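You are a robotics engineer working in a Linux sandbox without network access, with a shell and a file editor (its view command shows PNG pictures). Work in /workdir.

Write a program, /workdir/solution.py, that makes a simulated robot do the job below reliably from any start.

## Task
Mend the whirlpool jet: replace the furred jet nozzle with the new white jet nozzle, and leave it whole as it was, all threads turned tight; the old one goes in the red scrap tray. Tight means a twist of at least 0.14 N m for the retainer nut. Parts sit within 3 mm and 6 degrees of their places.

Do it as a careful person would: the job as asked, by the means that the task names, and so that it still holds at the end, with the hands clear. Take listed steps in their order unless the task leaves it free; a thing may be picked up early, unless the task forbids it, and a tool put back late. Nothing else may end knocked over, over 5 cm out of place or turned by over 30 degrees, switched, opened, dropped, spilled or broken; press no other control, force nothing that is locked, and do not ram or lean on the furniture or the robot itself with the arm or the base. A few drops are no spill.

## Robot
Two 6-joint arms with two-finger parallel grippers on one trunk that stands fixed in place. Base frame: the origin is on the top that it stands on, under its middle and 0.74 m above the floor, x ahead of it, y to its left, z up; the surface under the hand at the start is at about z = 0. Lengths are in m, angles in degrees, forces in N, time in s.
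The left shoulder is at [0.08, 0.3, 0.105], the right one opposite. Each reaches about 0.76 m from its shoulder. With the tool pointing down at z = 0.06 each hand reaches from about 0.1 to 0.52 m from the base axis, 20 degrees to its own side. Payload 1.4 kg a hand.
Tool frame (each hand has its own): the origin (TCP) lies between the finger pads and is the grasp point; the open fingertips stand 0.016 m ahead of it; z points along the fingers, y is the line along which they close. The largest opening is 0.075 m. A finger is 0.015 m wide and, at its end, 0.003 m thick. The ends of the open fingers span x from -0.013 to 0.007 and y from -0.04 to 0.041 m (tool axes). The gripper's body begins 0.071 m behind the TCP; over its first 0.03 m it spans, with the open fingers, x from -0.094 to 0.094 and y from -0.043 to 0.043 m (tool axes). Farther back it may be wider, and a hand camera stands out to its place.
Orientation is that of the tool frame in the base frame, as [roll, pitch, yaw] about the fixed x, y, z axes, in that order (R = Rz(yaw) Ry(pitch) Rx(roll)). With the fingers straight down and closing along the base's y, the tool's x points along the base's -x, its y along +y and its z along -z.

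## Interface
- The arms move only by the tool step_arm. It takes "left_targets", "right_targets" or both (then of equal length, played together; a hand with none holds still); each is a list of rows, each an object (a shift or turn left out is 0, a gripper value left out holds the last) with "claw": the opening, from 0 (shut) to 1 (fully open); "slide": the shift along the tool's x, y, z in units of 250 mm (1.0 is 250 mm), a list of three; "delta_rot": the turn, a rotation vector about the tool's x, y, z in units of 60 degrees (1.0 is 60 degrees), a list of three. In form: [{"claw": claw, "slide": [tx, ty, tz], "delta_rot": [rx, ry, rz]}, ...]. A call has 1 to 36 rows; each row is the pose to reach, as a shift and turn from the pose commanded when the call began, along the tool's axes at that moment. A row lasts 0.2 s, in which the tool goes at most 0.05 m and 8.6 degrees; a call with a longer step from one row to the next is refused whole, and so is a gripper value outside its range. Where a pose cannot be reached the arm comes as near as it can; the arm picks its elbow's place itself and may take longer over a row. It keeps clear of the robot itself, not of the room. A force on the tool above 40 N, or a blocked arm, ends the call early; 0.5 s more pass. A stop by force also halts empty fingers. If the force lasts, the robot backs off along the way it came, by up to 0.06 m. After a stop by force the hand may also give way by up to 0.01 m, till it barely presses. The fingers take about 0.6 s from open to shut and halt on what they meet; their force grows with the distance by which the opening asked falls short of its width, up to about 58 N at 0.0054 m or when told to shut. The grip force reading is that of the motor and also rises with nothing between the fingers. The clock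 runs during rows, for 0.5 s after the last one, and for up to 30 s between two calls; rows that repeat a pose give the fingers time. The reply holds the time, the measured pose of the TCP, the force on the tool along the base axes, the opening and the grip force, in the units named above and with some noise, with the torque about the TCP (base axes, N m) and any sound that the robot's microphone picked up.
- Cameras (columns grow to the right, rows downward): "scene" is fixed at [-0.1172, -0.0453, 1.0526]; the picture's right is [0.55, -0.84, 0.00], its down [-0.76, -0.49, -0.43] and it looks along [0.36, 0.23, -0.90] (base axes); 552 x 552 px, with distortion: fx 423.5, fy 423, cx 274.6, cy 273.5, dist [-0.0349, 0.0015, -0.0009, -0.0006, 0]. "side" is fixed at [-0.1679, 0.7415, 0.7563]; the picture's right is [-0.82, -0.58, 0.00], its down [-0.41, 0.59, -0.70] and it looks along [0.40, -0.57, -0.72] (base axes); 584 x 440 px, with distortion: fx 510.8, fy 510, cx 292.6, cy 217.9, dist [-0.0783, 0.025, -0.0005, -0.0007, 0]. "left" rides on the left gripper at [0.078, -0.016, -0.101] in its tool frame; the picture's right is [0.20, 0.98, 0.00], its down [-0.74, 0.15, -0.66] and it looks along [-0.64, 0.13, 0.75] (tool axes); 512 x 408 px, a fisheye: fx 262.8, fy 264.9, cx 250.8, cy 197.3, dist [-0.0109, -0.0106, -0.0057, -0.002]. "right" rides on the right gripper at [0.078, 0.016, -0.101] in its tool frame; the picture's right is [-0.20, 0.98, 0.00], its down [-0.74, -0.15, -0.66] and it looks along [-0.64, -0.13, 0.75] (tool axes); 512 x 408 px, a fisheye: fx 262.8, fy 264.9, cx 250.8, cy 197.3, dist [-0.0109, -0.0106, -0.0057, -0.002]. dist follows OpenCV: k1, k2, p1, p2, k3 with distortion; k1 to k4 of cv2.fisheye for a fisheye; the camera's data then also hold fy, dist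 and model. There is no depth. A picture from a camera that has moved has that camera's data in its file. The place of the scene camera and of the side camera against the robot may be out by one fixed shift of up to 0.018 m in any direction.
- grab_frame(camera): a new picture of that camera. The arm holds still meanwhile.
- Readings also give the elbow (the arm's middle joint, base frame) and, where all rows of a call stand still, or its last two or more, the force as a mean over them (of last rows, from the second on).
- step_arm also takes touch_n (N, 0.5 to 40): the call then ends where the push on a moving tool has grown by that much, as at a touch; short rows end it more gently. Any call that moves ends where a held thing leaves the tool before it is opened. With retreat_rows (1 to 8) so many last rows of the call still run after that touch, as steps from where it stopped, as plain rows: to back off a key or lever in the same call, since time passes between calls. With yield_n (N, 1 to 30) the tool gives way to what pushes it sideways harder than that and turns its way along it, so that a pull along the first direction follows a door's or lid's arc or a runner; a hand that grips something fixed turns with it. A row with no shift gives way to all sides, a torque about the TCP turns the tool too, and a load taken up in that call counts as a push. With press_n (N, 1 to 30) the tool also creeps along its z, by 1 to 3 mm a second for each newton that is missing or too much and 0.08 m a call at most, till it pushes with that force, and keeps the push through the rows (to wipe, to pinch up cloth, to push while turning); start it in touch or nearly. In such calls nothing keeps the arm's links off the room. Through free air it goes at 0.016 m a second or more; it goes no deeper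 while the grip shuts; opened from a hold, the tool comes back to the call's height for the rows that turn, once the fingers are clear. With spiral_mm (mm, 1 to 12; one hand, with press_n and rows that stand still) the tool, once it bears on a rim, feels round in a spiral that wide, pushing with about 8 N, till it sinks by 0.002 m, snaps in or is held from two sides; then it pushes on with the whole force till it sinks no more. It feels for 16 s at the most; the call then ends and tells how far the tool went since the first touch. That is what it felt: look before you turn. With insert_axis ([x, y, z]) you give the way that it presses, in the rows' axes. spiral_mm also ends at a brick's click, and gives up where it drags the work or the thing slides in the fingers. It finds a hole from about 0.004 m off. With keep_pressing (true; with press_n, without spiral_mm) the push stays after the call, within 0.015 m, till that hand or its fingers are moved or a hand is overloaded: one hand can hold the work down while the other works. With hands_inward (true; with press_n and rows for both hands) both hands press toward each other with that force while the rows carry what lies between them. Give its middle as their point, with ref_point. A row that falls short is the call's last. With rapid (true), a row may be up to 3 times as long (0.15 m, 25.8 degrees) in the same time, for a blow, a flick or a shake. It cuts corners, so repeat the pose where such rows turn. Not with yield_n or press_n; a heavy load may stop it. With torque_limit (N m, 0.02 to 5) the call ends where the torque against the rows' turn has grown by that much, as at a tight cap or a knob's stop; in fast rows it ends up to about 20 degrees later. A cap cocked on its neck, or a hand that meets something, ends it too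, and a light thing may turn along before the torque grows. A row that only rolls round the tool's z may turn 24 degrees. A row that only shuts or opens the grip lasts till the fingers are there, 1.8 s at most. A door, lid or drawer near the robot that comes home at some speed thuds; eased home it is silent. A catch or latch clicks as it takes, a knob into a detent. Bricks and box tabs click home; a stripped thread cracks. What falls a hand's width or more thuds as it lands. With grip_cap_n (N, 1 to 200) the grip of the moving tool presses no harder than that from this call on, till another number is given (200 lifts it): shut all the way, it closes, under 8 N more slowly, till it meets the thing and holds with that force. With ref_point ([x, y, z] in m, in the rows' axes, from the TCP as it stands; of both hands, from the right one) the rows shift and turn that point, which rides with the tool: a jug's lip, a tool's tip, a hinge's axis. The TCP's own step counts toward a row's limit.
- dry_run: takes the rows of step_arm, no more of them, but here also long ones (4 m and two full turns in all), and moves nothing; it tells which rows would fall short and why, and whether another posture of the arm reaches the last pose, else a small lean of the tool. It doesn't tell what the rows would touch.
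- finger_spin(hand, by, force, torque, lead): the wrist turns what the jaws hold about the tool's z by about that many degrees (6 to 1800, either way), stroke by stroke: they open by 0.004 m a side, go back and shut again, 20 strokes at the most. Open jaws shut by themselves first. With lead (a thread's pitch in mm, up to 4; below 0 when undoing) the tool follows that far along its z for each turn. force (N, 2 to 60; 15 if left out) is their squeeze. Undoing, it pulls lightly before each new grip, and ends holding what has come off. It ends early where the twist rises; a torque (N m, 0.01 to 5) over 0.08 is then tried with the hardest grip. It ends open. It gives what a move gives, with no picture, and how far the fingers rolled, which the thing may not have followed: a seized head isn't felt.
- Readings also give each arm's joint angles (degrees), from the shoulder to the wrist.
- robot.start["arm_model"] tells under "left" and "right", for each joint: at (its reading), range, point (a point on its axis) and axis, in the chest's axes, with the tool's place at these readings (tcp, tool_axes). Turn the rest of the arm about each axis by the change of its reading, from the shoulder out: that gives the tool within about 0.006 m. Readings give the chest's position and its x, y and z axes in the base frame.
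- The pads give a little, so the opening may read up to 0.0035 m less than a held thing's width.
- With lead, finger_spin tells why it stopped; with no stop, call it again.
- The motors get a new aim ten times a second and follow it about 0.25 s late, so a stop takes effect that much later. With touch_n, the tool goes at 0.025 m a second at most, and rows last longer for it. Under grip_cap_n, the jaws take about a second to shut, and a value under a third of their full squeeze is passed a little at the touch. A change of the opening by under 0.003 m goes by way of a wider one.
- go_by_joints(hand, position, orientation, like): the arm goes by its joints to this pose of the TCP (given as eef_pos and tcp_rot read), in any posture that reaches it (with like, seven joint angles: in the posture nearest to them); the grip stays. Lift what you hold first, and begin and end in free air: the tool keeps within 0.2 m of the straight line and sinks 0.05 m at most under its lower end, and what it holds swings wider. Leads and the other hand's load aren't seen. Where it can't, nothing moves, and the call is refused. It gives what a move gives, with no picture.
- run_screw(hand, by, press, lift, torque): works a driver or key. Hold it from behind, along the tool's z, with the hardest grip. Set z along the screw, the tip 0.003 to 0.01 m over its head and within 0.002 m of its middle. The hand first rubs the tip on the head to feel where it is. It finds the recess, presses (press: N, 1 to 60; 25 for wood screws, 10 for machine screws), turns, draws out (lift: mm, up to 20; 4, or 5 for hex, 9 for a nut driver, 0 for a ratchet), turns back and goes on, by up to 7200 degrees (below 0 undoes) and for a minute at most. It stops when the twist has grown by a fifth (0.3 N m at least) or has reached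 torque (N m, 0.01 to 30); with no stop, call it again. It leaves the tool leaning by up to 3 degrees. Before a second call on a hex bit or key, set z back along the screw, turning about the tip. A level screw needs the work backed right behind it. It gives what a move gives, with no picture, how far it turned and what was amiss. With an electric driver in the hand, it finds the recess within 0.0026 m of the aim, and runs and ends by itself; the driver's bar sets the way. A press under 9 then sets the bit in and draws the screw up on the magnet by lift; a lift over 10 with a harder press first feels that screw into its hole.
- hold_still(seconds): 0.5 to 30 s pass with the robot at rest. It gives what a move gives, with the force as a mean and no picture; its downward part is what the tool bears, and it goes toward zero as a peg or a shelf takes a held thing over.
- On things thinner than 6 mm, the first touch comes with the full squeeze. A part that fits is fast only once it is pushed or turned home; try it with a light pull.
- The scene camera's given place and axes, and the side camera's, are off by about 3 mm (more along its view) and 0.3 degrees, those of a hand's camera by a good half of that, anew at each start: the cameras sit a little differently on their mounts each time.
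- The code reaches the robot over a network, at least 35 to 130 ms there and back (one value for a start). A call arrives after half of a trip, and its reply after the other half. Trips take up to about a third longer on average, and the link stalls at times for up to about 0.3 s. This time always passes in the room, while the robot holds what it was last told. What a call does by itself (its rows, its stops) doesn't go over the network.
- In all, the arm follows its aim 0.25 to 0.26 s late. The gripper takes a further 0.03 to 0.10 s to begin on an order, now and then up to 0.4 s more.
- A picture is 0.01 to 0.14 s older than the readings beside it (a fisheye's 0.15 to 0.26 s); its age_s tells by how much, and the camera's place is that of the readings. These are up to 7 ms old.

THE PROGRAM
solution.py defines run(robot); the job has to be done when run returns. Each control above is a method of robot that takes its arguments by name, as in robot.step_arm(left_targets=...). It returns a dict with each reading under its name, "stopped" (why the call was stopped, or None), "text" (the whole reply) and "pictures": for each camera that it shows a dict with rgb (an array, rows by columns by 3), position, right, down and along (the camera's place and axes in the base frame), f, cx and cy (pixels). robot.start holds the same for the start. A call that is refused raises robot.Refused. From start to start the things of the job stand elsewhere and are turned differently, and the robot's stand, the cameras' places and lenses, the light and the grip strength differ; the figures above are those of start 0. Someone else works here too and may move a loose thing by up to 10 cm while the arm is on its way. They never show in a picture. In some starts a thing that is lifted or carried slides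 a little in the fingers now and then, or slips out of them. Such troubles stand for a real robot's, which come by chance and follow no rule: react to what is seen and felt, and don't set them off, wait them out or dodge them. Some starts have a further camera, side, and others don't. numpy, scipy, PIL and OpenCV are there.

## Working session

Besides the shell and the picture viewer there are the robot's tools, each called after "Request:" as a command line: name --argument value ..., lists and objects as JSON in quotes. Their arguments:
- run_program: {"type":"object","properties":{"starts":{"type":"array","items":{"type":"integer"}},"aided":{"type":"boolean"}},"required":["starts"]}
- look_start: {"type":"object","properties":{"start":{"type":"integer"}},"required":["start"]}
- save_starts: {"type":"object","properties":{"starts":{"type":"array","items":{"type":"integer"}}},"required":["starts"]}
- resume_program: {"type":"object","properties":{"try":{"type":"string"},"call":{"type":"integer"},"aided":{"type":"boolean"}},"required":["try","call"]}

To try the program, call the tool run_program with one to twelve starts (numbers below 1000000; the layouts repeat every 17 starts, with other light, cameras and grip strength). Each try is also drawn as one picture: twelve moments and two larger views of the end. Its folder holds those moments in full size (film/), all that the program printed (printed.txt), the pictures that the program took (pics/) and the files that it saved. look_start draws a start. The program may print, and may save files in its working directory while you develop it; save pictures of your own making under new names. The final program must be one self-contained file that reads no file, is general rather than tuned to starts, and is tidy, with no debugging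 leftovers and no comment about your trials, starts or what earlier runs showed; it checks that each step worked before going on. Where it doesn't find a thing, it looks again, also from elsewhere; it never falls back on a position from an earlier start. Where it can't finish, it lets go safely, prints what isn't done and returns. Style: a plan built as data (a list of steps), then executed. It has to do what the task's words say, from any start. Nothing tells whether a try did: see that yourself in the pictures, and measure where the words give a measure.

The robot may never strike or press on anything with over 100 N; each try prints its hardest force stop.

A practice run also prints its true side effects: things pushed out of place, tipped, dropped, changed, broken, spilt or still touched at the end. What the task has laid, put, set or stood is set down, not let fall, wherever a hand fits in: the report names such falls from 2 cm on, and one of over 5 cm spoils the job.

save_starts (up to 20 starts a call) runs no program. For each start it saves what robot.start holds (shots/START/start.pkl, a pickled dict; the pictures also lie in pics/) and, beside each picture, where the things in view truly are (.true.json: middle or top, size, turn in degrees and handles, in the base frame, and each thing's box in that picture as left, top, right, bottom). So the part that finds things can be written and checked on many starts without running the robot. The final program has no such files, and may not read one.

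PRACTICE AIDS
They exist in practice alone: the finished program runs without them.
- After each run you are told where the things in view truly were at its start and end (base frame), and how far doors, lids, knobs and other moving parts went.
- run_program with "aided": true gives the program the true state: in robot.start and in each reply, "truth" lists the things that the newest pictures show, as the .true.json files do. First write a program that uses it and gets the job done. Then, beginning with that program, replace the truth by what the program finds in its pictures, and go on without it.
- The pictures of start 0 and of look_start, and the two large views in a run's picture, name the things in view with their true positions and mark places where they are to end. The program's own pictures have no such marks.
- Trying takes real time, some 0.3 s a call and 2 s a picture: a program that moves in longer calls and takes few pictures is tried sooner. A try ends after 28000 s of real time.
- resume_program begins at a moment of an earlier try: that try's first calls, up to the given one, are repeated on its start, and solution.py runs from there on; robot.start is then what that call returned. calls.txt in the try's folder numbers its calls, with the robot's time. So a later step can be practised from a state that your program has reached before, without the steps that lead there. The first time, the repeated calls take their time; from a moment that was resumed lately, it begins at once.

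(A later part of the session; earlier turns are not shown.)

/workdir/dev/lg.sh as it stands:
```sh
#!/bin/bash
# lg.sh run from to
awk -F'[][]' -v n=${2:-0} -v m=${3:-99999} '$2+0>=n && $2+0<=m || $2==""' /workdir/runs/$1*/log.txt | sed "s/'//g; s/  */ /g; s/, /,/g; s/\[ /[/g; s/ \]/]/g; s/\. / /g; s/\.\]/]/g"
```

```bash
cd /workdir; cat src/p4_arm.py
```

```text
# ---------------------------------------------------------------- the arm

FINGER = millimetres((15.5, -6.5, 7, 3), (-8, -23, 8, 6.5), (-40, -46, 11, 22), (-62, -82, 11, 26))  # z, x, x, thickness
FINGER_EDGE = np.array(millimetres((7, 6.3, -7.7), (7, 2.3, 14.8), (6, 0, 15), (-6.2, 0, 14.5), (-28, 0, -15)))
PALM = millimetres((-94, 11), (-45, 45), (-100, -66))
WRIST = millimetres((-89, 1), (-45, 45), (-240, -100))
PAD = 10 * MM           # the pads hold a part this far ahead of the TCP
FULL_OPENING = 75 * MM


def finger_pieces(opening):
    """The convex pieces of both fingers, as points on their surface."""
    pieces = []
    for side in (-1, 1):
        for near, far in zip(FINGER[:-1], FINGER[1:]):
            pieces.append(np.array([[x, side * (opening / 2 + y), z]
                                    for z, back, front, thickness in np.linspace(near, far, 5)
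                                    for x in np.linspace(back, front, 4) for y in (0, thickness)]))
    return pieces


def finger_outline(opening):
    return joined([polyline((FINGER_EDGE + opening / 2 * Y) * [1, side, 1], 1.5 * MM) for side in (-1, 1)])


def box_points(box):
    return grid(*[np.linspace(low, high, 5) for low, high in box])


class Chain:
    """Kinematics of the six joints of one arm."""

    JOINTS = [0, 1, 3, 4, 5, 6]

    def __init__(self, start, hand):
        model, chest = start['arm_model'][hand], np.array(start['chest position'])
        self.home, self.limits, self.points, self.axes = (
            np.array(model[key], float)[self.JOINTS] for key in ('at', 'range', 'point', 'axis'))
        self.points, self.axes = self.points + chest, unit(self.axes)
        self.tool = frame(model['tcp'] + chest, Rotation.from_matrix(np.array(model['tool_axes']).T).as_matrix())
        self.base = self.points[0] * [1, 1, 0]

    def links(self, joints):
        """The tool's pose, and a point and the direction of each joint's axis."""
        pose, points, axes = np.eye(4), [], []
        for point, axis, angle in zip(self.points, self.axes, joints - self.home):
            points.append(apply(pose, point))
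            axes.append(pose[:3, :3] @ axis)
            rotation = turn(axis * angle)
            pose = pose @ frame(point - rotation @ point, rotation)
        return pose @ self.tool, np.array(points), np.array(axes)

    def pose(self, joints):
        return self.links(joints)[0]

    def solve(self, goal, near=None):
        if near is None:
            near = self.home.copy()
            near[0] += self.axes[0, 2] * wrapped(heading(goal[:3, 3] - self.base) - heading(self.tool[:3, 3] - self.base))
        joints = np.array(near, float)
        for _ in range(50):
            pose, points, axes = self.links(joints)
            jacobian = np.r_[np.cross(axes, pose[:3, 3] - points).T, axes.T]
            miss = difference(pose, goal) * np.repeat([MM, np.pi / 180], 3)
            step = np.degrees(np.linalg.solve(jacobian.T @ jacobian + 1e-6 * np.eye(6), jacobian.T @ miss))
            joints += step / max(1, abs(step).max() / 20)
            if abs(step).max() < 1e-3:
                break
        return joints


class Arm:
    """One arm: its moves, with the joints' friction and the errors of their readings allowed for."""

    FRICTION = np.array([0.45, 0.8, 0.9, 0.65, 0.8, 0.65])     # by so much a moving joint trails its aim
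    FINEST = np.array([0.06, 0.08, 0.08, 0.15, 0.15, 0.25])     # smaller corrections of a joint are not tried
    LIMIT_MARGIN = 2.0
    MOST_ROWS = 36

    def __init__(self, robot, hand):
        self.robot, self.hand = robot, hand
        self.chain = Chain(robot.start, hand)
        self.offsets = np.zeros(6)
        self.joints = self.chain.home
        self.read(robot.start)
        self.aim = self.joints.copy()
        self.opening = FULL_OPENING
        self.mount = inverse(self.pose) @ View.given_pose(robot.start['pictures'][hand])

    def read(self, reply):
        self.reply = reply
        rotation = Rotation.from_euler('xyz', reply[self.hand + '_tcp_rot'], degrees=True).as_matrix()
        self.joints = self.chain.solve(frame(reply[self.hand + '_eef_pos'], rotation), self.joints)
        self.width = reply[self.hand + '_grip_width']

    @property
    def pose(self):
        return self.chain.pose(self.joints + self.offsets)

    @property
    def twist(self):
        return self.reply[self.hand + '_torque'][2]

    def bearing(self, place):
        return heading(place - self.chain.base)

    def joints_for(self, pose, near=None):
        return self.chain.solve(pose, None if near is None else near + self.offsets) - self.offsets

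    def within_reach(self, pose):
        joints, (low, high) = self.joints_for(pose), self.chain.limits.T
        return (np.all((joints > low + self.LIMIT_MARGIN) & (joints < high - self.LIMIT_MARGIN))
                and abs(difference(self.chain.pose(joints + self.offsets), pose)).max() < 0.5)

    def eased(self, pose):
        """The pose, leaned as far as it takes to keep the wrist off its stop."""
        for _ in range(6):
            joints = self.joints_for(pose)
            excess = joints[3] - (self.chain.limits[3, 1] - self.LIMIT_MARGIN - 0.5)
            if excess < 0.1:
                break
            axis = self.chain.links(joints + self.offsets)[2][3]
            pose = frame(pose[:3, 3], turn(-0.7 * excess * axis) @ pose[:3, :3])
        return pose

    def rows(self, path):
        back = inverse(self.chain.pose(self.aim))
        steps = [back @ self.chain.pose(joints) for joints in path]
        return [{'claw': self.opening / FULL_OPENING, 'slide': (step[:3, 3] / 0.25).tolist(),
                 'delta_rot': (turn_of(step) / 60).tolist()} for step in steps]

    def keeps_off_itself(self, pose):
        goal = self.joints_for(pose)
        text = self.robot.dry_run(**{self.hand + '_targets': self.rows(np.linspace(self.aim, goal, 7)[1:])})['text']
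        print('DRY', text)
        return 'row 6' not in text

    def play(self, path, free=True, **options):
        """Aim the joints along a path. Returns why the robot stopped early, if it did."""
        low, high = self.chain.limits.T
        fine = [self.aim]
        for joints in np.clip(path, low + 0.2, high - 0.2):
            step = difference(self.chain.pose(fine[-1]), self.chain.pose(joints))
            fine += list(np.linspace(fine[-1], joints, 2 + int(max(length(step[:3]) / 45, length(step[3:]) / 8.2)))[1:])
        for piece in np.array_split(fine[1:], -(-(len(fine) - 1) // (self.MOST_ROWS - 16))):
            before = self.joints
            self.read(self.robot.step_arm(**{self.hand + '_targets': self.rows(piece)}, **options))
            if self.reply['stopped']:
                self.aim = self.joints.copy()
                return self.reply['stopped']
            self.aim = piece[-1]
        if free:
            moved = self.joints - before
            self.aim = self.joints + np.where(abs(moved) > 0.25, np.sign(moved) * self.FRICTION,
                                              np.clip(self.aim - self.joints, -self.FRICTION, self.FRICTION))
        return None

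    def follow(self, path, **options):
        """Take the joints along a path, each aimed ahead by what its friction holds it back."""
        steps = np.diff([self.joints, *path], axis=0)
        aims = np.array(path) + np.clip(steps * len(path) / 0.25, -1, 1) * self.FRICTION
        return self.play([*aims, aims[-1]], **options)

    def through(self, poses, **options):
        path = [self.joints]
        for pose in poses:
            path.append(self.joints_for(pose, path[-1]))
        return self.follow(path[1:], **options)

    def line(self, goal, pace=25 * MM, **options):
        """Go straight to a pose, by pace in each row."""
        now = self.pose
        way = difference(now, goal)
        count = 1 + int(max(length(way[:3]) * MM / pace, length(way[3:]) / 7))
        return self.through([frame(now[:3, 3] + share * way[:3] * MM, turn(share * way[3:]) @ now[:3, :3])
                             for share in np.arange(1, count + 1) / count], **options)

    def settle(self, goal, tolerance=0.7 * MM, tries=5):
        wanted = self.joints_for(goal, self.joints)
        for _ in range(tries):
            miss = difference(self.pose, goal)
            if length(miss[:3]) * MM < tolerance and length(miss[3:]) < 0.6:
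                break
            lack = wanted - self.joints
            self.play([wanted + 0.85 * self.FRICTION * np.sign(lack) * (abs(lack) > self.FINEST)])

    def relax(self):
        """Stop pushing on what the hand touches."""
        self.play([self.joints], free=False)

    def set_fingers(self, opening, rows=3, **options):
        self.opening = opening
        self.play([self.aim] * rows, free=False, **options)

    def surface(self, opening):
        """Points on the hand, in the tool's frame."""
        camera = self.mount[:3, 3] + box_points([(-16 * MM, 16 * MM)] * 3)[::4]
        stalk = np.linspace(self.mount[:3, 3], [0, 0, -0.11], 5)
        return np.vstack([*finger_pieces(opening), box_points(PALM), box_points(WRIST), camera, stalk])

    def look(self):
        """A picture of the hand's camera, with the hand masked."""
        picture = self.robot.grab_frame(camera=self.hand)['pictures'][self.hand]
        view, pose = View(picture, self.pose @ self.mount), self.pose
        for piece in [*finger_pieces(self.width), box_points(PALM), box_points(WRIST)]:
            view.hide(apply(pose, piece), 4)
        return view

    def hide_in(self, view):
        """Mask this arm in a picture of a fixed camera."""
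        pose, points, _ = self.chain.links(self.joints + self.offsets)
        ball = 45 * MM * np.vstack([circle(1, 0, 12)[0], Z, -Z])
        knuckles = [self.chain.base, *points[1:4], apply(pose, np.mean(WRIST, axis=1))]
        for a, b in zip(knuckles[:-1], knuckles[1:]):
            view.hide(np.vstack([a + ball, b + ball]), 1)
        view.hide(apply(pose, self.surface(self.width)), 2)

    def find_fingers(self, view):
        """How far the fingers show from where the camera's mount puts them, in the tool's frame; None if unclear."""
        bare = View(view.lens, self.mount)
        outline = finger_outline(FULL_OPENING)
        shifts = grid(span(5 * MM, 0.5 * MM), span(5 * MM, 0.5 * MM), span(4 * MM, MM))
        rough = frame(shifts[bare.edge_scores(*outline, shifts).argmax()])
        pose, share = bare.fit(lambda eye: outline, rough, np.array([2, 2, 2, 0.2, 0.2, 0.2]))
        return pose[:3, 3] if share > 0.7 else None
```

```bash
cd /workdir; cat src/p5_job.py
```

```text
# ---------------------------------------------------------------- knowing where things are

ROOMY = 18 * MM             # more clearance than this is no better
SURVEY_HEIGHT = 0.16
BENCH = grid(np.arange(0.04, 0.52, 4 * MM), np.arange(-0.6, 0.6, 4 * MM), [0.0])


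class Workplace:
    """The robot at the bench: what it knows of the things there, and how it looks and moves among them."""

    def __init__(self, robot):
        self.robot = robot
        self.arms = [Arm(robot, hand) for hand in ('left', 'right')]
        self.fixed_cameras = {name: np.zeros(3) for name in ('scene', 'side') if name in robot.start['pictures']}
        self.table = Table()
        self.jet = None                     # the middle of the plate's top, as last seen
        self.level_jet = None               # the same, over all the survey's views
        self.tray = None
        self.fitted = [FURRED, NUT, RING]   # the parts on the jet
        self.places = {}                    # the poses of the loose parts
        self.held = None
        self.in_hand = None                 # the held part's pose in the tool's frame

    # ---- obstacles

    def blocks(self, without=None):
        blocks = [Block.round(np.zeros(3), 25 * MM, 1.0), *[Block.round(arm.chain.base, 45 * MM, 0.1) for arm in self.arms]]
        if self.jet is not None:
            blocks += [Block(self.jet, PLATE_HALF, PLATE_TOP), Block(self.jet, BOARD_HALF, BOARD_TOP)]
            blocks += self.stack() if without != 'stack' else []
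        if self.tray is not None and without != 'tray':
            blocks.append(Block(self.tray, TRAY_HALF, TRAY_RIM))
        for part, pose in self.places.items():
            if part != without:
                hull = apply(pose, part.hull)
                blocks.append(Block.round(hull.mean(0), length((hull - hull.mean(0))[:, :2]).max(), hull[:, 2].max()))
        return blocks

    def stack(self):
        middle = self.jet[:3, 3]
        return [Block.round(middle, BOSS_RADIUS, PLATE_TOP + BOSS_HEIGHT)] + [
            Block.round(middle, part.radius, PLATE_TOP + part.seat + part.height) for part in self.fitted]

    def clearance(self, points, without=None):
        """Least distance from the points (last axis but one) to what stands on the table; what is unknown counts less."""
        known = np.min([block.distance(points).min(-1) for block in self.blocks(without)], axis=0)
        unknown = self.table.distance(points).min(-1)
        return np.minimum(known, np.where(unknown < 0, 0.3 * unknown, unknown) + 3 * MM)

    def in_sight(self, eye, points, without=None):
        rays = points[:, None] + np.linspace(0.04, 0.7, 24)[:, None] * (eye - points)[:, None]
        return np.min([block.distance(rays).min(-1) for block in self.blocks(without)], axis=0) > 0

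    def body(self, opening=None):
        """Points on the hand and on what it holds, in the tool's frame."""
        points = self.arm.surface(self.arm.width if opening is None else opening)
        return points if self.held is None else np.vstack([points, apply(self.in_hand, self.held.hull[::3])])

    # ---- moving

    def choose(self, options, merits, rise=0.0):
        """The best of these tool poses that the arm can take, and leave upward."""
        for index in np.argsort(-np.asarray(merits)):
            pose = options[index]
            above = self.arm.eased(shifted(pose, rise * Z))
            if self.arm.within_reach(pose) and self.arm.within_reach(above) and self.arm.keeps_off_itself(pose):
                return index
        raise Trouble('the arm cannot reach there')

    def travel(self, goal, pace=25 * MM):
        """Up as far as needed, across, and down to a pose."""
        arm, body, routes = self.arm, self.body(), []
        start, goal = arm.pose, arm.eased(goal)
        for height in np.arange(max(start[2, 3], goal[2, 3]), 0.25, 8 * MM):
            ends = [arm.eased(shifted(pose, (height - pose[2, 3]) * Z)) for pose in (start, goal)]
            path = np.linspace(*[arm.joints_for(pose) for pose in ends], 16)
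            points = np.array([apply(arm.chain.pose(joints + arm.offsets), body) for joints in path])
            room = min(self.clearance(points).min(), points[..., 2].min() - 32 * MM, 10 * MM)
            routes.append((room - 0.02 * height, ends))
            if room >= 10 * MM:
                break
        _, (up, over) = max(routes, key=lambda route: route[0])
        if up[2, 3] - start[2, 3] > 3 * MM:
            self.expect(arm.line(up, pace))
        target, way = arm.joints_for(over), difference(up, over)
        count = 1 + int(max(length(way[:3]) * MM / pace, abs(target - arm.joints).max() / 7, length(way[3:]) / 7))
        self.expect(arm.follow(np.linspace(arm.joints, target, count + 1)[1:]))
        if over[2, 3] - goal[2, 3] > 3 * MM:
            self.expect(arm.line(goal, pace))

    def expect(self, stopped):
        """Check that a move ran to its end and that nothing was lost on the way."""
        if self.held is not None and self.arm.width < self.held.width - 6 * MM:
            part, self.held = self.held, None
            raise Trouble(f'the {part.name} slipped out of the fingers')
        if stopped:
            raise Trouble(stopped)

    def rise(self, height, pace=12 * MM):
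        self.expect(self.arm.line(self.arm.eased(shifted(self.arm.pose, height * Z)), pace))

    # ---- looking

    def look(self):
        """A picture of the hand's camera in which the hand and what it holds are masked."""
        view = self.arm.look()
        if self.held is not None:
            hand_only = view.clear.copy()
            self.see_held(view)
            view.clear = hand_only
            view.hide(apply(self.arm.pose @ self.in_hand, self.held.hull), 4)
        return view

    def see_held(self, view):
        pose, share = fit_part(view, self.held, self.arm.pose @ self.in_hand, (8 * MM, MM, 8 * MM), (4, 0.6, 4, 0.6, 4))
        if share > 0.45:
            self.in_hand = inverse(self.arm.pose) @ pose
        return share

    def fixed_views(self, pictures=None):
        views = []
        for name, shift in self.fixed_cameras.items():
            picture = (pictures or self.robot.grab_frame(camera=name)['pictures'])[name]
            view = View(picture, shifted(View.given_pose(picture), shift))
            for arm in self.arms:
                arm.hide_in(view)
            views.append(view)
        return views

    def see_jet(self, view):
        """Take the jet's pose from a picture of the hand's camera."""
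        masked = view.copy()
        for block in self.stack():
            masked.hide(block.hull)
        pose, share = fit_plate(masked, self.jet)
        if share < 0.7:
            pose, share = find_plate(masked, self.jet[:3, 3])
        if share < 0.7:
            raise Trouble('the jet does not show clearly')
        self.jet = pose

    def on_jet(self, height, yaw=0.0, jet=None):
        """A frame on the jet's axis, at this height over the plate and turned by yaw from the arm's bearing."""
        jet = self.jet if jet is None else jet
        return frame(apply(jet, height * Z), aligning(Z, jet[:3, 2]) @ turn((self.arm.bearing(jet[:3, 3]) + yaw) * Z))

    def see_fitted(self, view, part):
        """How far (mm) the part stands above its seat, how far off the axis (mm) and how tilted; None if not there."""
        seat = self.on_jet(part.seat)
        pose, share = fit_part(view, part, shifted(seat, 3 * MM * Z), (3 * MM, 3 * MM, 6 * MM), (1, 1, 4, 1.5, 1.5))
        miss = inverse(seat) @ pose
        return (miss[2, 3] / MM, length(miss[:2, 3]) / MM, angle_between(miss[:3, 2], Z)) if share > 0.4 else None

    def see_tray(self, views):
        fits = [find_rectangle(view, view.red, TRAY_HALF, 0.7 * TRAY_RIM, BENCH) for view in views]
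        pose, score = max(fits, key=lambda fit: fit[1])
        if score > 0.6:
            self.tray = pose
        return score > 0.6

    def without_things(self, view, without=None):
        masked = view.copy()
        for block in self.blocks(without)[3:]:
            masked.hide(block.hull, 2)
        return masked

    def likely_places(self, part, views):
        """Places where the part may stand, the likeliest first."""
        places = patch(self.arm.chain.base, 0.5, 2.5 * MM)
        places = places[(places[:, 0] > 0) & (self.table.read(self.table.to_unknown, places) > -25 * MM)]
        sightings, maps = [], []
        for view in views:
            view = self.without_things(view, part) if part != FURRED else view
            near = length((places - view.eye)[:, :2]) < 1.3 * view.eye[2]
            scores = np.zeros(len(places))
            scores[near] = part_scores(view, part, np.eye(3), places[near])
            maps.append((view, scores.copy()))
            for _ in range(3):
                if scores.max() > 0.4:
                    sightings.append(places[scores.argmax()])
                    scores[length(places - sightings[-1]) < 25 * MM] = 0
        merits = []
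        for place in sightings:
            close = length(places - place) < 12 * MM
            votes = [scores[close].max() for view, scores in maps
                     if view.sees(place + part.hull).mean() > 0.8 and length((place - view.eye)[:2]) < 1.3 * view.eye[2]]
            merits.append((sum(votes) + 0.45) / (len(votes) + 1))
        ranked = []
        for index in np.argsort(-np.array(merits)):
            if all(length(sightings[index] - place) > 25 * MM for place, _ in ranked):
                ranked.append((sightings[index], merits[index]))
        return ranked

    def see_loose(self, view, part, reach):
        """Find the part within reach of its last known place."""
        guess = self.places[part]
        if not self.in_sight(view.eye, apply(guess, part.hull[::4]) + 2 * MM * Z, part).all():
            view = view.copy()
            view.hide(Block(self.jet, PLATE_HALF, PLATE_TOP).hull, 2)
        places = patch(guess[:3, 3], reach, 1.5 * MM)
        scores = part_scores(view, part, guess[:3, :3], places, 2)
        if scores.max() < 0.3:
            return False
        pose, share = fit_part(view, part, frame(places[scores.argmax()], guess[:3, :3]), (3 * MM, 3 * MM, 3 * MM),
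                               (4, 4, 2.5, 1, 1))
        if share > 0.5:
            self.places[part] = frame(pose[:3, 3], guess[:3, :3])
        return share > 0.5
```

```bash
cd /workdir; cat src/p6_steps.py; cat dev/trace.py dev/harness.py
```

```text
# ---------------------------------------------------------------- the steps

YAWS = np.arange(-120, 121, 10)
STROKE = 95                 # the hand turns the nut from so far on one side to so far on the other
PITCH = 2.1 * MM
SNUG, TIGHT = 0.12, 0.25    # N m


def grip_pose(part, lean=0.0):
    """The tool's pose in the frame of the part that it holds."""
    return frame(part.grasp * Z, turn(lean * Y) @ downward(0)) @ frame(-PAD * Z)


class Job(Workplace):
    """The steps of the job. Each checks its own result and raises Trouble if it may have to be done again."""

    # ---- survey

    def find_jet(self):
        pictures, refuted = self.robot.start['pictures'], []
        for swing in (-35, 30, -55, 45, -20, 15):
            views, pictures = self.fixed_views(pictures), None
            places = BENCH[np.all([length(BENCH - place) > 0.08 for place in refuted], axis=0)] if refuted else BENCH
            guess, score = max((find_rectangle(view, view.pale, PLATE_HALF, PLATE_TOP, places) for view in views),
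                               key=lambda fit: fit[1])
            self.arm = arm = min(self.arms, key=lambda arm: length(arm.chain.base - guess[:3, 3]))
            self.table = Table()
            self.table.learn(views[0])
            if score < 0.6:
                self.travel(frame(arm.chain.base + turn(swing * Z) @ (0.18 * X) + SURVEY_HEIGHT * Z, downward(swing)))
                continue
            self.travel(frame(guess[:3, 3] * [1, 1, 0] + SURVEY_HEIGHT * Z, downward(arm.bearing(guess[:3, 3]))))
            view = arm.look()
            masked = view.copy()
            masked.hide(apply(guess, RING.hull), 0)
            pose, share = find_plate(masked, guess[:3, 3])
            if share > 0.6 and fit_part(view, RING, pose, (3 * MM,) * 3, (2, 2, 2, 1, 1))[1] > 0.45:
                self.jet = pose
                return
            refuted.append(guess[:3, 3] * [1, 1, 0])
        raise Trouble('the jet was not found')

    def survey(self):
        """Look at the jet from several sides: that tells the arm's own errors and shows the table round about."""
        arm, shots = self.arm, []
        middle = self.jet[:3, 3] * [1, 1, 0]
        outward = unit(middle - arm.chain.base)
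        for yaw, shift, height in [(85, 0, 0.15), (0, 0.02, 0.16), (-85, 0, 0.15), (-40, 0, 0.13), (40, 0, 0.13)]:
            self.travel(frame(middle + shift * outward + height * Z, downward(arm.bearing(middle) + yaw)))
            view = arm.look()
            self.see_jet(view)
            shots.append((view, arm.joints, inverse(view.pose) @ self.jet))
            if len(shots) in (1, 3):
                shots[-1] += (self.fixed_views(),)
        shifts = [shift for shift in (arm.find_fingers(shot[0]) for shot in shots) if shift is not None]
        if shifts:
            arm.mount = shifted(arm.mount, -np.median(shifts, axis=0))

        def level(guess):
            return frame([*guess[6:8] * MM, PLATE_TOP], turn(guess[8] * Z))

        def misses(guess):
            off = [difference(level(guess), arm.chain.pose(shot[1] + guess[:6]) @ arm.mount @ shot[2]) for shot in shots]
            return np.r_[(np.array(off) / [1, 1, 0.6, 0.4, 0.4, 0.4]).ravel(), guess[:6] / [0.3, 1, 1, 2, 2, 2]]

        best = least_squares(misses, np.r_[arm.offsets, middle[:2] / MM, heading(self.jet[:3, 0])], loss='soft_l1').x
        arm.offsets, self.jet, self.level_jet = best[:6], level(best), level(best)
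        views = []
        for view, joints, *_ in shots:
            view.pose = arm.chain.pose(joints + arm.offsets) @ arm.mount
            views.append(view)
        for index, name in enumerate(self.fixed_cameras):
            pair = [shot[3][index] for shot in shots if len(shot) > 3]
            pose, score = max((find_rectangle(view, view.pale, PLATE_HALF, PLATE_TOP, patch(middle, 40 * MM, 2 * MM))
                               for view in pair), key=lambda fit: fit[1])
            shift = self.jet[:3, 3] - pose[:3, 3] if score > 0.5 and name == 'scene' else np.zeros(3)
            self.fixed_cameras[name] = self.fixed_cameras[name] + shift
            for view in pair:
                view.pose = shifted(view.pose, shift)
            views += pair if name == 'scene' else []
        self.see_tray(views)
        self.table = Table()
        for view in views:
            self.table.learn(self.without_things(view))
        ranked = self.likely_places(WHITE, views)
        if ranked:
            self.places[WHITE] = frame(ranked[0][0])

    # ---- gripping and letting go

    def close_on(self, part, pose):
        """Shut the fingers on the part, which has this pose."""
        self.arm.set_fingers(0.0, 5, grip_cap_n=part.squeeze)
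        if abs(self.arm.width - part.width) > 3.5 * MM:
            self.arm.set_fingers(part.opening)
            raise Trouble(f'the fingers did not close on the {part.name}')
        self.held, self.in_hand = part, inverse(self.arm.pose) @ pose

    def let_go(self):
        part, self.held = self.held, None
        self.arm.relax()
        self.arm.set_fingers(part.opening)

    def lower(self, goal, beyond=4 * MM, most=14 * MM):
        """Lower the held part to where the tool has this pose, and on till it bears. Returns how far above it stops."""
        arm, depth = self.arm, beyond
        while True:
            self.expect(arm.line(shifted(goal, -depth * Z), 2.5 * MM, free=False))
            above = arm.pose[2, 3] - goal[2, 3]
            if above + depth > 2.2 * MM or depth >= most:
                return above
            depth += 3 * MM

    # ---- taking the jet apart

    def grip_fitted(self, part, yaw=0.0):
        arm = self.arm
        arm.opening = part.opening
        clear = part.seat + part.height - part.grasp + 14 * MM
        self.travel(self.on_jet(clear, yaw) @ grip_pose(part))
        view = self.look()
        self.see_jet(view)
        seen = self.see_fitted(view, part)
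        rise = np.clip(seen[0] * MM, 0, 10 * MM) if seen and part == NUT else 0
        pose = self.on_jet(part.seat + rise, yaw)
        self.expect(arm.line(pose @ grip_pose(part), 8 * MM))
        arm.settle(pose @ grip_pose(part), MM, 3)
        self.close_on(part, pose)

    def lift_off(self, part):
        """Draw the held part up off the jet."""
        below = [other for other in self.fitted if other != part]
        top = max([BOSS_HEIGHT] + [other.seat + other.height for other in below])
        foot = (self.arm.pose @ self.in_hand)[2, 3] - PLATE_TOP
        goal = self.on_jet(top + 12 * MM, heading((self.arm.pose @ self.in_hand)[:3, 0]) - self.arm.bearing(self.jet[:3, 3]))
        self.expect(self.arm.line(goal @ inverse(self.in_hand), 4 * MM))
        self.fitted = below

    def pull_off(self, part):
        if part in self.fitted:
            self.grip_fitted(part)
            self.lift_off(part)

    def stroke(self, start, end, foot, climb, step=6.5, **options):
        """Turn the tool about the jet's axis, from yaw to yaw, as if it held the nut with its foot that high."""
        shares = np.linspace(0, 1, 2 + int(abs(end - start) / step))[1:]
        return self.arm.through([self.on_jet(foot + share * climb, start + share * (end - start), self.level_jet)
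                                 @ grip_pose(NUT) for share in shares], **options)

    def nut_pose(self):
        """Yaw and height over the plate of a nut in the hand's usual grip."""
        pose = self.arm.pose @ inverse(grip_pose(NUT))
        return wrapped(heading(pose[:3, 0]) - self.arm.bearing(self.level_jet[:3, 3])), pose[2, 3] - PLATE_TOP

    def regrip(self, yaw, foot):
        arm = self.arm
        self.let_go()
        self.expect(self.stroke(self.nut_pose()[0], yaw, foot, 0, 7.5))
        pose = self.on_jet(foot, yaw, self.level_jet)
        arm.settle(pose @ grip_pose(NUT), 1.5 * MM, 2)
        self.close_on(NUT, pose)

    def unscrew(self, part):
        if part not in self.fitted:
            return
        self.grip_fitted(part, -STROKE)
        foot, climb = self.nut_pose()[1], PITCH * 2 * STROKE / 360
        for _ in range(14):
            self.expect(self.stroke(self.nut_pose()[0], STROKE, self.nut_pose()[1], climb, free=False))
            before = self.arm.pose
            self.expect(self.arm.line(shifted(before, 7 * MM * Z), 4 * MM, free=False))
            if self.arm.pose[2, 3] - before[2, 3] > 4.5 * MM:
                self.lift_off(part)
                return
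            foot = min(foot + climb, part.seat + 8 * MM)
            self.regrip(-STROKE, foot)
        raise Trouble('the nut does not come off')

    # ---- loose parts

    def set_down(self, part, options, merits, without=None):
        """Stand the held part in the best of these poses."""
        arm = self.arm
        tools = [pose @ inverse(self.in_hand) for pose in options]
        body = arm.surface(part.opening)
        room = self.clearance(np.array([apply(tool, body) for tool in tools]), without)
        pose = options[self.choose(tools, merits + np.minimum(room, ROOMY), 0.08)]
        self.travel(shifted(pose, 25 * MM * Z) @ inverse(self.in_hand))
        self.look()
        self.expect(arm.line(shifted(pose, 6 * MM * Z) @ inverse(self.in_hand), 8 * MM))
        self.lower(pose @ inverse(self.in_hand))
        self.places[part] = frame((arm.pose @ self.in_hand)[:3, 3])
        self.let_go()
        self.rise(part.height + 15 * MM)

    def put_aside(self, part):
        self.fetch(part)
        arm = self.arm
        spots = patch(self.jet[:3, 3] * [1, 1, 0], 0.26, 12 * MM)
        reach = length(spots - arm.chain.base)
        room = np.minimum(self.table.read(self.table.to_doubtful, spots) + 15 * MM,
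                          np.min([block.distance(spots) for block in self.blocks()], axis=0))
        merits = (np.minimum(room, 80 * MM) - 0.1 * length(spots - self.jet[:3, 3])
                  - np.maximum(0, np.maximum(0.17 - reach, reach - 0.32)))
        best = np.argsort(-merits)[:12]
        yaws = np.arange(-60, 61, 30)
        self.set_down(part, [frame(spot, turn((arm.bearing(spot) + yaw) * Z)) for spot in spots[best] for yaw in yaws],
                      (merits[best, None] - 5e-5 * abs(yaws)).ravel())
        if not self.see_loose(self.look(), part, 15 * MM):
            print(f'the {part.name} does not show where it was put')

    def scrap(self, part):
        self.fetch(part)
        arm = self.arm
        for _ in range(3):
            if self.tray is None:
                raise Trouble('the tray was not found')
            before = self.tray[:3, 3] * [1, 1, 0]
            tools = [frame(before + 0.09 * Z, turn((arm.bearing(before) + yaw) * Z)) @ inverse(self.in_hand) for yaw in YAWS]
            body = self.body()
            room = self.clearance(np.array([apply(tool, body) for tool in tools]))
            self.travel(tools[self.choose(tools, np.minimum(room, ROOMY) - 5e-5 * abs(YAWS))])
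            if self.see_tray([self.look()]) and length(self.tray[:2, 3] - before[:2]) < 30 * MM:
                break
        middle = self.tray[:3, 3] * [1, 1, 0] + TRAY_FLOOR * Z
        self.set_down(part, [frame(middle, turn((arm.bearing(middle) + yaw) * Z)) for yaw in YAWS], -5e-5 * abs(YAWS), 'tray')
        self.see_loose(self.look(), part, 15 * MM)

    def plan_grip(self, part):
        """The part's pose, turned about its axis to suit the hand, and the tool's pose in its frame."""
        arm, place = self.arm, self.places[part][:3, 3]
        ways = grid(YAWS, [0, -12, 12, -24, 24])
        poses = [frame(place, turn((arm.bearing(place) + yaw) * Z)) for yaw, _ in ways]
        tools = [pose @ grip_pose(part, lean) for pose, (_, lean) in zip(poses, ways)]
        body = arm.surface(part.opening)
        room = np.min([self.clearance(np.array([apply(tool, body) + rise * Z for tool in tools]), part)
                       for rise in (0, 20 * MM, 40 * MM)], axis=0)
        best = self.choose(tools, np.minimum(room, ROOMY) - abs(ways) @ [3e-5, 2e-4], 0.06)
        return poses[best], grip_pose(part, ways[best, 1])

    def look_at(self, part, near):
        """Take the hand's camera to a clear view of the part's place, with the tool turned as near this pose as may be."""
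        arm, place = self.arm, self.places[part][:3, 3]
        tools = [frame(place * [1, 1, 0] + height * Z, downward(arm.bearing(place) + yaw)) @ frame(-back * X)
                 for yaw in YAWS[::2] for back in (0, 30 * MM) for height in (0.085, 0.11)]
        body, marks = self.body(part.opening), apply(self.places[part], part.hull[::5]) + 2 * MM * Z
        merits = [min(self.clearance(apply(tool, body)), ROOMY) - 0.05 * tool[2, 3]
                  + 0.03 * self.in_sight(apply(tool, arm.mount[:3, 3]), marks, part).mean()
                  - 5e-5 * length(difference(tool, near)[3:]) - 0.05 * length(tool[:2, 3] - place[:2]) for tool in tools]
        tools = [arm.eased(tool) for tool in tools]
        self.travel(tools[self.choose(tools, merits)])
        return self.look()

    def fetch(self, part):
        """Have the part in the hand."""
        if self.held == part:
            return
        arm = self.arm
        if part not in self.places:
            raise Trouble(f'the {part.name} was not found')
        arm.opening = part.opening
        pose, grip = self.plan_grip(part)
        view = self.look_at(part, pose @ grip)
        if not (self.see_loose(view, part, 20 * MM) or self.see_loose(view, part, 0.12)):
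            raise Trouble(f'the {part.name} is not where it was')
        pose, grip = self.plan_grip(part)
        self.travel(shifted(pose @ grip, (part.height - part.grasp + 14 * MM) * Z), 15 * MM)
        self.see_loose(self.look(), part, 10 * MM)
        pose = frame(self.places[part][:3, 3], pose[:3, :3])
        arm.settle(shifted(pose @ grip, (part.height - part.grasp + 14 * MM) * Z), 2 * MM, 2)
        self.expect(arm.line(pose @ grip, 6 * MM))
        arm.settle(pose @ grip, MM, 3)
        self.close_on(part, pose)
        del self.places[part]
        self.rise(30 * MM, 8 * MM)

    # ---- putting the jet together

    def line_up(self, height, yaw, tolerance):
        """Bring the held part onto the jet's axis, its foot that high over the plate, by eye."""
        for _ in range(5):
            self.see_jet(self.look())
            goal = self.on_jet(height, yaw) @ inverse(self.in_hand)
            miss = difference(self.arm.pose @ self.in_hand, self.on_jet(height, yaw))
            if length(miss[:2]) * MM < tolerance and abs(miss[2]) < 2.5 and length(miss[3:5]) < 1.2:
                break
            self.arm.settle(goal, 0.5 * MM, 3)
            self.expect(None)

    def bring(self, part, yaw, entry):
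        """Carry the part over the jet and down to just above where it enters."""
        self.fetch(part)
        top = max([BOSS_HEIGHT] + [other.seat + other.height for other in self.fitted])
        self.travel(self.on_jet(top + 14 * MM, yaw) @ inverse(self.in_hand))
        self.line_up(top + 14 * MM, yaw, 3 * MM)
        self.expect(self.arm.line(self.on_jet(entry + 4 * MM, yaw) @ inverse(self.in_hand), 5 * MM))
        self.line_up(entry + 4 * MM, yaw, 0.8 * MM)

    def inspect(self, part):
        self.rise(max(0.115 - self.arm.pose[2, 3], 20 * MM))
        view = self.look()
        self.see_jet(view)
        return self.see_fitted(view, part)

    def seat(self, part):
        self.bring(part, 0, BOSS_HEIGHT)
        above = self.lower(self.on_jet(part.seat) @ inverse(self.in_hand))
        if above > 5 * MM:
            raise Trouble(f'the {part.name} did not go into its seat')
        self.let_go()
        self.fitted.append(part)
        self.inspect(part)

    def screw_on(self, part):
        self.bring(part, STROKE, BOSS_HEIGHT + 6 * MM)
        self.lower(self.on_jet(part.seat + 6 * MM, STROKE) @ inverse(self.in_hand))
        self.fitted.append(part)
        foot, sink = part.seat + 6.5 * MM, PITCH * 2 * STROKE / 360
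        for _ in range(14):
            yaw, height = self.nut_pose()
            stopped = self.stroke(yaw, -STROKE, height - 3 * MM, -sink, free=False, torque_limit=SNUG)
            if stopped:
                yaw, height = self.nut_pose()
                self.regrip(20, foot)
                yaw, height = self.nut_pose()
                if self.stroke(yaw, yaw - 40, height, 0, 1.5, free=False, torque_limit=TIGHT):
                    break
            foot = max(foot - sink, part.seat)
            self.regrip(STROKE, foot)
        self.let_go()
        self.inspect(part)

    def snap_on(self, part):
        self.bring(part, 0, NUT.seat + NUT.height)
        above = self.lower(self.on_jet(NUT.seat + NUT.height - 3 * MM) @ inverse(self.in_hand), most=0)
        for depth in (0, 4, 8, 12, 16):
            self.expect(self.arm.line(self.on_jet(-depth * MM) @ inverse(self.in_hand), 3 * MM, free=False))
            self.look()
        self.let_go()
        self.fitted.append(part)
        self.inspect(part)

    def stand_clear(self):
        self.arm.opening = FULL_OPENING
        self.rise(max(0, SURVEY_HEIGHT - self.arm.pose[2, 3]))


# ---------------------------------------------------------------- the plan

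PLAN = [
    ('find the jet', Job.find_jet),
    ('survey the bench', Job.survey),
    ('pull the trim ring off', Job.pull_off, RING),
    ('put the trim ring aside', Job.put_aside, RING),
    ('unscrew the retainer nut', Job.unscrew, NUT),
    ('put the retainer nut aside', Job.put_aside, NUT),
    ('take the furred nozzle out', Job.pull_off, FURRED),
    ('put the furred nozzle in the scrap tray', Job.scrap, FURRED),
    ('seat the white nozzle', Job.seat, WHITE),
    ('screw the retainer nut on tight', Job.screw_on, NUT),
    ('snap the trim ring on', Job.snap_on, RING),
    ('stand clear', Job.stand_clear),
]


def run(robot):
    job = Job(robot)
    for index, (title, step, *parts) in enumerate(PLAN):
        step(job, *parts)

# ---- development tracing ----
np.set_printoptions(precision=1,suppress=True,linewidth=220)
_SHORT={'white jet nozzle':'W','chrome trim ring':'R','furred jet nozzle':'F','retainer nut':'N','red scrap tray':'T','seat ring':'S'}
def _fmt(x):
    if isinstance(x,Part): return x.name
    if isinstance(x,View): return 'view'
    if isinstance(x,np.ndarray) and x.shape==(4,4): return '<%s z%s y%.0f>'%(x[:3,3]*1000,np.degrees(x[:2,2]),heading(x[:3,0]))
    if isinstance(x,np.ndarray): return str(x*1000) if x.size<=3 else '..'
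    if isinstance(x,(float,np.floating)): return '%.3g'%x
    if isinstance(x,(tuple,list)): return '('+', '.join(_fmt(y) for y in x[:5])+')'
    return str(x)
def _wrap(owner,name,before=False,after=None,args=True):
    f=owner[name] if isinstance(owner,dict) else getattr(owner,name)
    def g(*a,**k):
        b=a if isinstance(owner,dict) else a[1:]
        if before: print('==',name,_fmt(b) if args else '')
        r=f(*a,**k)
        if after: after(name,a,k,r)
        return r
    if isinstance(owner,dict): owner[name]=g
    else: setattr(owner,name,g)
def _play(n,a,k,r):
    s=a[0]; o=s.reply; h=s.hand
    ex=[l for l in o['text'].split('\n') if not l.startswith(('t:','left_','right_','chest','left joints','right joints'))]
    print('  mv t%.0f n%d'%(o['t'],len(a[1])),_fmt(s.pose),'lag',a[1][-1]-s.joints,'F',np.array(o.get(h+'_mean force',o[h+'_force'])),'Tz %.2f w %.1f'%(o[h+'_torque'][2],o[h+'_grip_width']*1000),ex or '')
def _truth(n,a,k,r):
    o=REC.calls[-1][2]
    print('  look',' '.join('%s%s/%.0f/%.0f'%(_SHORT[t['name']],np.round(np.array(t['centre'])*1000).astype(int),t['yaw'],t['tilt']) for t in o.get('truth',[]) if t['name'] in _SHORT))
_res=lambda n,a,k,r: print('  ',n,_fmt([x for x in a if isinstance(x,Part)]),'->',_fmt(r))
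_wrap(Arm,'play',after=_play); _wrap(Arm,'look',after=_truth); _wrap(Arm,'find_fingers',after=_res)
for _n in ['fit_part','find_plate']: _wrap(globals(),_n,after=_res)
_wrap(Workplace,'see_jet',after=lambda n,a,k,r:print('   jet',_fmt(a[0].jet),'held',_fmt(inverse(a[0].jet)@a[0].arm.pose@a[0].in_hand) if a[0].held else ''))
_wrap(Workplace,'see_held',after=lambda n,a,k,r:print('   in_hand',_fmt(a[0].in_hand)))
_wrap(Workplace,'see_tray',after=lambda n,a,k,r:print('   tray',r,_fmt(a[0].tray)))
for _n in ['see_fitted','likely_places']: _wrap(Workplace,_n,after=_res)
for _n in ['lower','plan_grip']: _wrap(Job,_n,after=_res)
def _step(t,f):
    def g(job,*p):
        global JOB
        JOB=job; print('=====',t); r=f(job,*p)
        if 'survey' in t: print('   offsets',job.arm.offsets,'jet',_fmt(job.jet),'mount',_fmt(job.arm.mount),job.fixed_cameras)
        return r
    return g
PLAN=[(s[0],_step(s[0],s[1]),*s[2:]) for s in PLAN]

# ---- development harness ----
import pickle as _pk, sys as _sys, traceback as _tb
class _Rec:
    def __init__(s,robot,past):
        s.robot=robot; s.Refused=robot.Refused; s.past=past; s.calls=[past[0] if past else ('start',{},robot.start)]; s.start=s.calls[0][2]
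    def __getattr__(s,name):
        def f(**kw):
            i=len(s.calls)
            if i<len(s.past):
                if s.past[i][0]!=name: raise RuntimeError('replay differs at %d: %s %s'%(i,name,s.past[i][0]))
                o=s.past[i][2]
            else: o=getattr(s.robot,name)(**kw)
            s.calls.append((name,kw,o)); return o
        return f
_run=run
def run(robot):
    global REC
    past=_pk.load(open('/workdir/runs/%s/calls.pkl'%RESUME[0],'rb'))[:RESUME[1]+1] if RESUME else []
    REC=r=_Rec(robot,past); out=_sys.stdout; f=open('log.txt','w',buffering=1)
    class W:
        new=True
        def write(s,t):
            if s.new and t: f.write('[%d] '%(len(r.calls)-1))
            f.write(t); s.new=t.endswith('\n')
        def flush(s): pass
    _sys.stdout=W()
    try: _run(r)
    except Exception: _tb.print_exc(file=f); _tb.print_exc(limit=-2,file=out)
    finally:
        _sys.stdout=out; f.close(); _pk.dump(r.calls,open('calls.pkl','wb'))
```

```bash
cd /workdir; ls runs | tail -5; dev/lg.sh 012_start0 | grep -v "mv t" | tail -60 | cut -c1-260
```

```text
010_start3
011_start8
011_start9
012_start0
012_start3
[47] fit_part (retainer nut) -> (<[234.2 281.9 63.4] z[-0.3 0.2] y-6>,0.802)
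[47] see_fitted (retainer nut) -> (-0.656,1.2,0.266)
[94] ===== put the retainer nut aside
[95] DRY every row is in reach
[99] look W[115 183 18]/-78/0 N[234 120 36]/-176/1 R[364 309 17]/-79/0 F[230 287 83]/-90/0
[99] fit_part (retainer nut) -> (<[235.2 116 26.2] z[0.2 -1.2] y-47>,0.672)
[99] in_hand <[0.3 0.5 20.3] z[-0.8 -0.1] y179>
[101] lower () -> 0.000764
[105] look W[115 183 18]/-78/0 N[233 121 11]/-175/0 R[364 309 17]/-79/0 F[230 287 83]/-90/0
[105] fit_part (retainer nut) -> (<[233.2 116.1 0.8] z[0.5 0.2] y-0>,0.743)
[105] ===== take the furred nozzle out
[108] look W[115 183 18]/-78/0 N[233 121 11]/-175/0 R[364 309 17]/-79/0 F[230 287 83]/-90/0 T[152 442 13]/-107/0
[108] jet <[231.7 283.7 56] z[0.3 0.3] y-0> held 
[108] fit_part (furred nozzle) -> (<[232.1 283.6 63.4] z[0.9 0.6] y-5>,0.527)
[108] see_fitted (furred nozzle) -> (-1.52,0.393,0.638)
[114] ===== put the furred nozzle in the scrap tray
[115] DRY every row is in reach
[118] look S[230 287 61]/-90/0 W[115 183 18]/-78/0 R[364 309 17]/-79/0 F[159 442 107]/-29/1 T[152 442 13]/-107/0
[118] fit_part (furred nozzle) -> (<[160.6 442.5 86.8] z[1.2 0.8] y55>,0.796)
[118] in_hand <[-1.2 0.7 41.6] z[-1.6 -0.1] y179>
[118] tray True <[154.4 443.2 18.2] z[0 0] y72>
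[119] DRY every row is in reach
[122] look S[230 287 61]/-90/0 W[115 183 18]/-78/0 R[364 309 17]/-79/0 F[151 440 48]/-27/1 T[152 442 13]/-107/0
[122] fit_part (furred nozzle) -> (<[151.4 439.3 31.4] z[-0.2 -0.6] y57>,0.744)
[122] in_hand <[0.2 0 38.5] z[-0.3 -0.1] y179>
[124] lower () -> 0.000662
[128] look S[230 287 61]/-90/0 W[115 183 18]/-78/0 R[364 309 17]/-79/0 F[154 444 22]/-27/0 T[152 442 13]/-107/0
[128] fit_part (furred nozzle) -> (<[154.4 444.6 1.8] z[0.6 -0.3] y0>,0.582)
[128] ===== seat the white nozzle
[129] DRY left hand would fall short: row 4,5,6 (row 4: the arm would meet the robots body; short by 0.036 m and 14.0 degrees; no clear posture reaches the last pose from here; it does with the tool turned by [11.0,28.0,1.0] degrees about the base axes)
[129] plan_grip (white nozzle) -> (<[115 182.4 0] z[0 0] y-65>,<[0 0 40] z[0 0] y180>)
[130] DRY every row is in reach
[134] look S[230 287 61]/-90/0 W[115 183 18]/-78/0 R[364 309 17]/-79/0 F[154 444 22]/-27/0 T[152 442 13]/-107/0
[134] fit_part (white nozzle) -> (<[115.9 175.5 -5.2] z[0.3 0.2] y-0>,0.775)
[135] DRY left hand would fall short: row 1,2,3,4,5,6 (row 1: the arm would meet the robots body; short by 0.007 m and 0.0 degrees; no clear posture reaches the last pose from here; it does with the tool turned by [14.0,6.0,0.0] degrees about the base axes)
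[135] plan_grip (white nozzle) -> (<[115.9 175.5 -5.2] z[0 0] y-66>,<[0 0 40] z[0 0] y180>)
[138] look S[230 287 61]/-90/0 W[115 183 18]/-78/0 N[233 121 11]/-175/0 R[364 309 17]/-79/0 F[154 444 22]/-27/0 T[152 442 13]/-107/0
[138] fit_part (white nozzle) -> (<[115 178.5 -4.6] z[0.4 -0.3] y0>,0.717)
Traceback (most recent call last):
 File "solution.py",line 1404,in run
 try: _run(r)
 ~~~~^^^
 File "solution.py",line 1330,in run
 step(job,*parts)
 ~~~~^^^^^^^^^^^^^
 File "solution.py",line 1371,in g
 JOB=job; print(=====,t); r=f(job,*p)
 ~^^^^^^^^
 File "solution.py",line 1267,in seat
 self.bring(part,0,BOSS_HEIGHT)
 ~~~~~~~~~~^^^^^^^^^^^^^^^^^^^^^^
 File "solution.py",line 1253,in bring
 self.fetch(part)
 ~~~~~~~~~~^^^^^^
 File "solution.py",line 1234,in fetch
 self.close_on(part,pose)
 ~~~~~~~~~~~~~^^^^^^^^^^^^
 File "solution.py",line 1057,in close_on
 raise Trouble(fthe fingers did not close on the {part.name})
<run_path>.Trouble: the fingers did not close on the white nozzle
```

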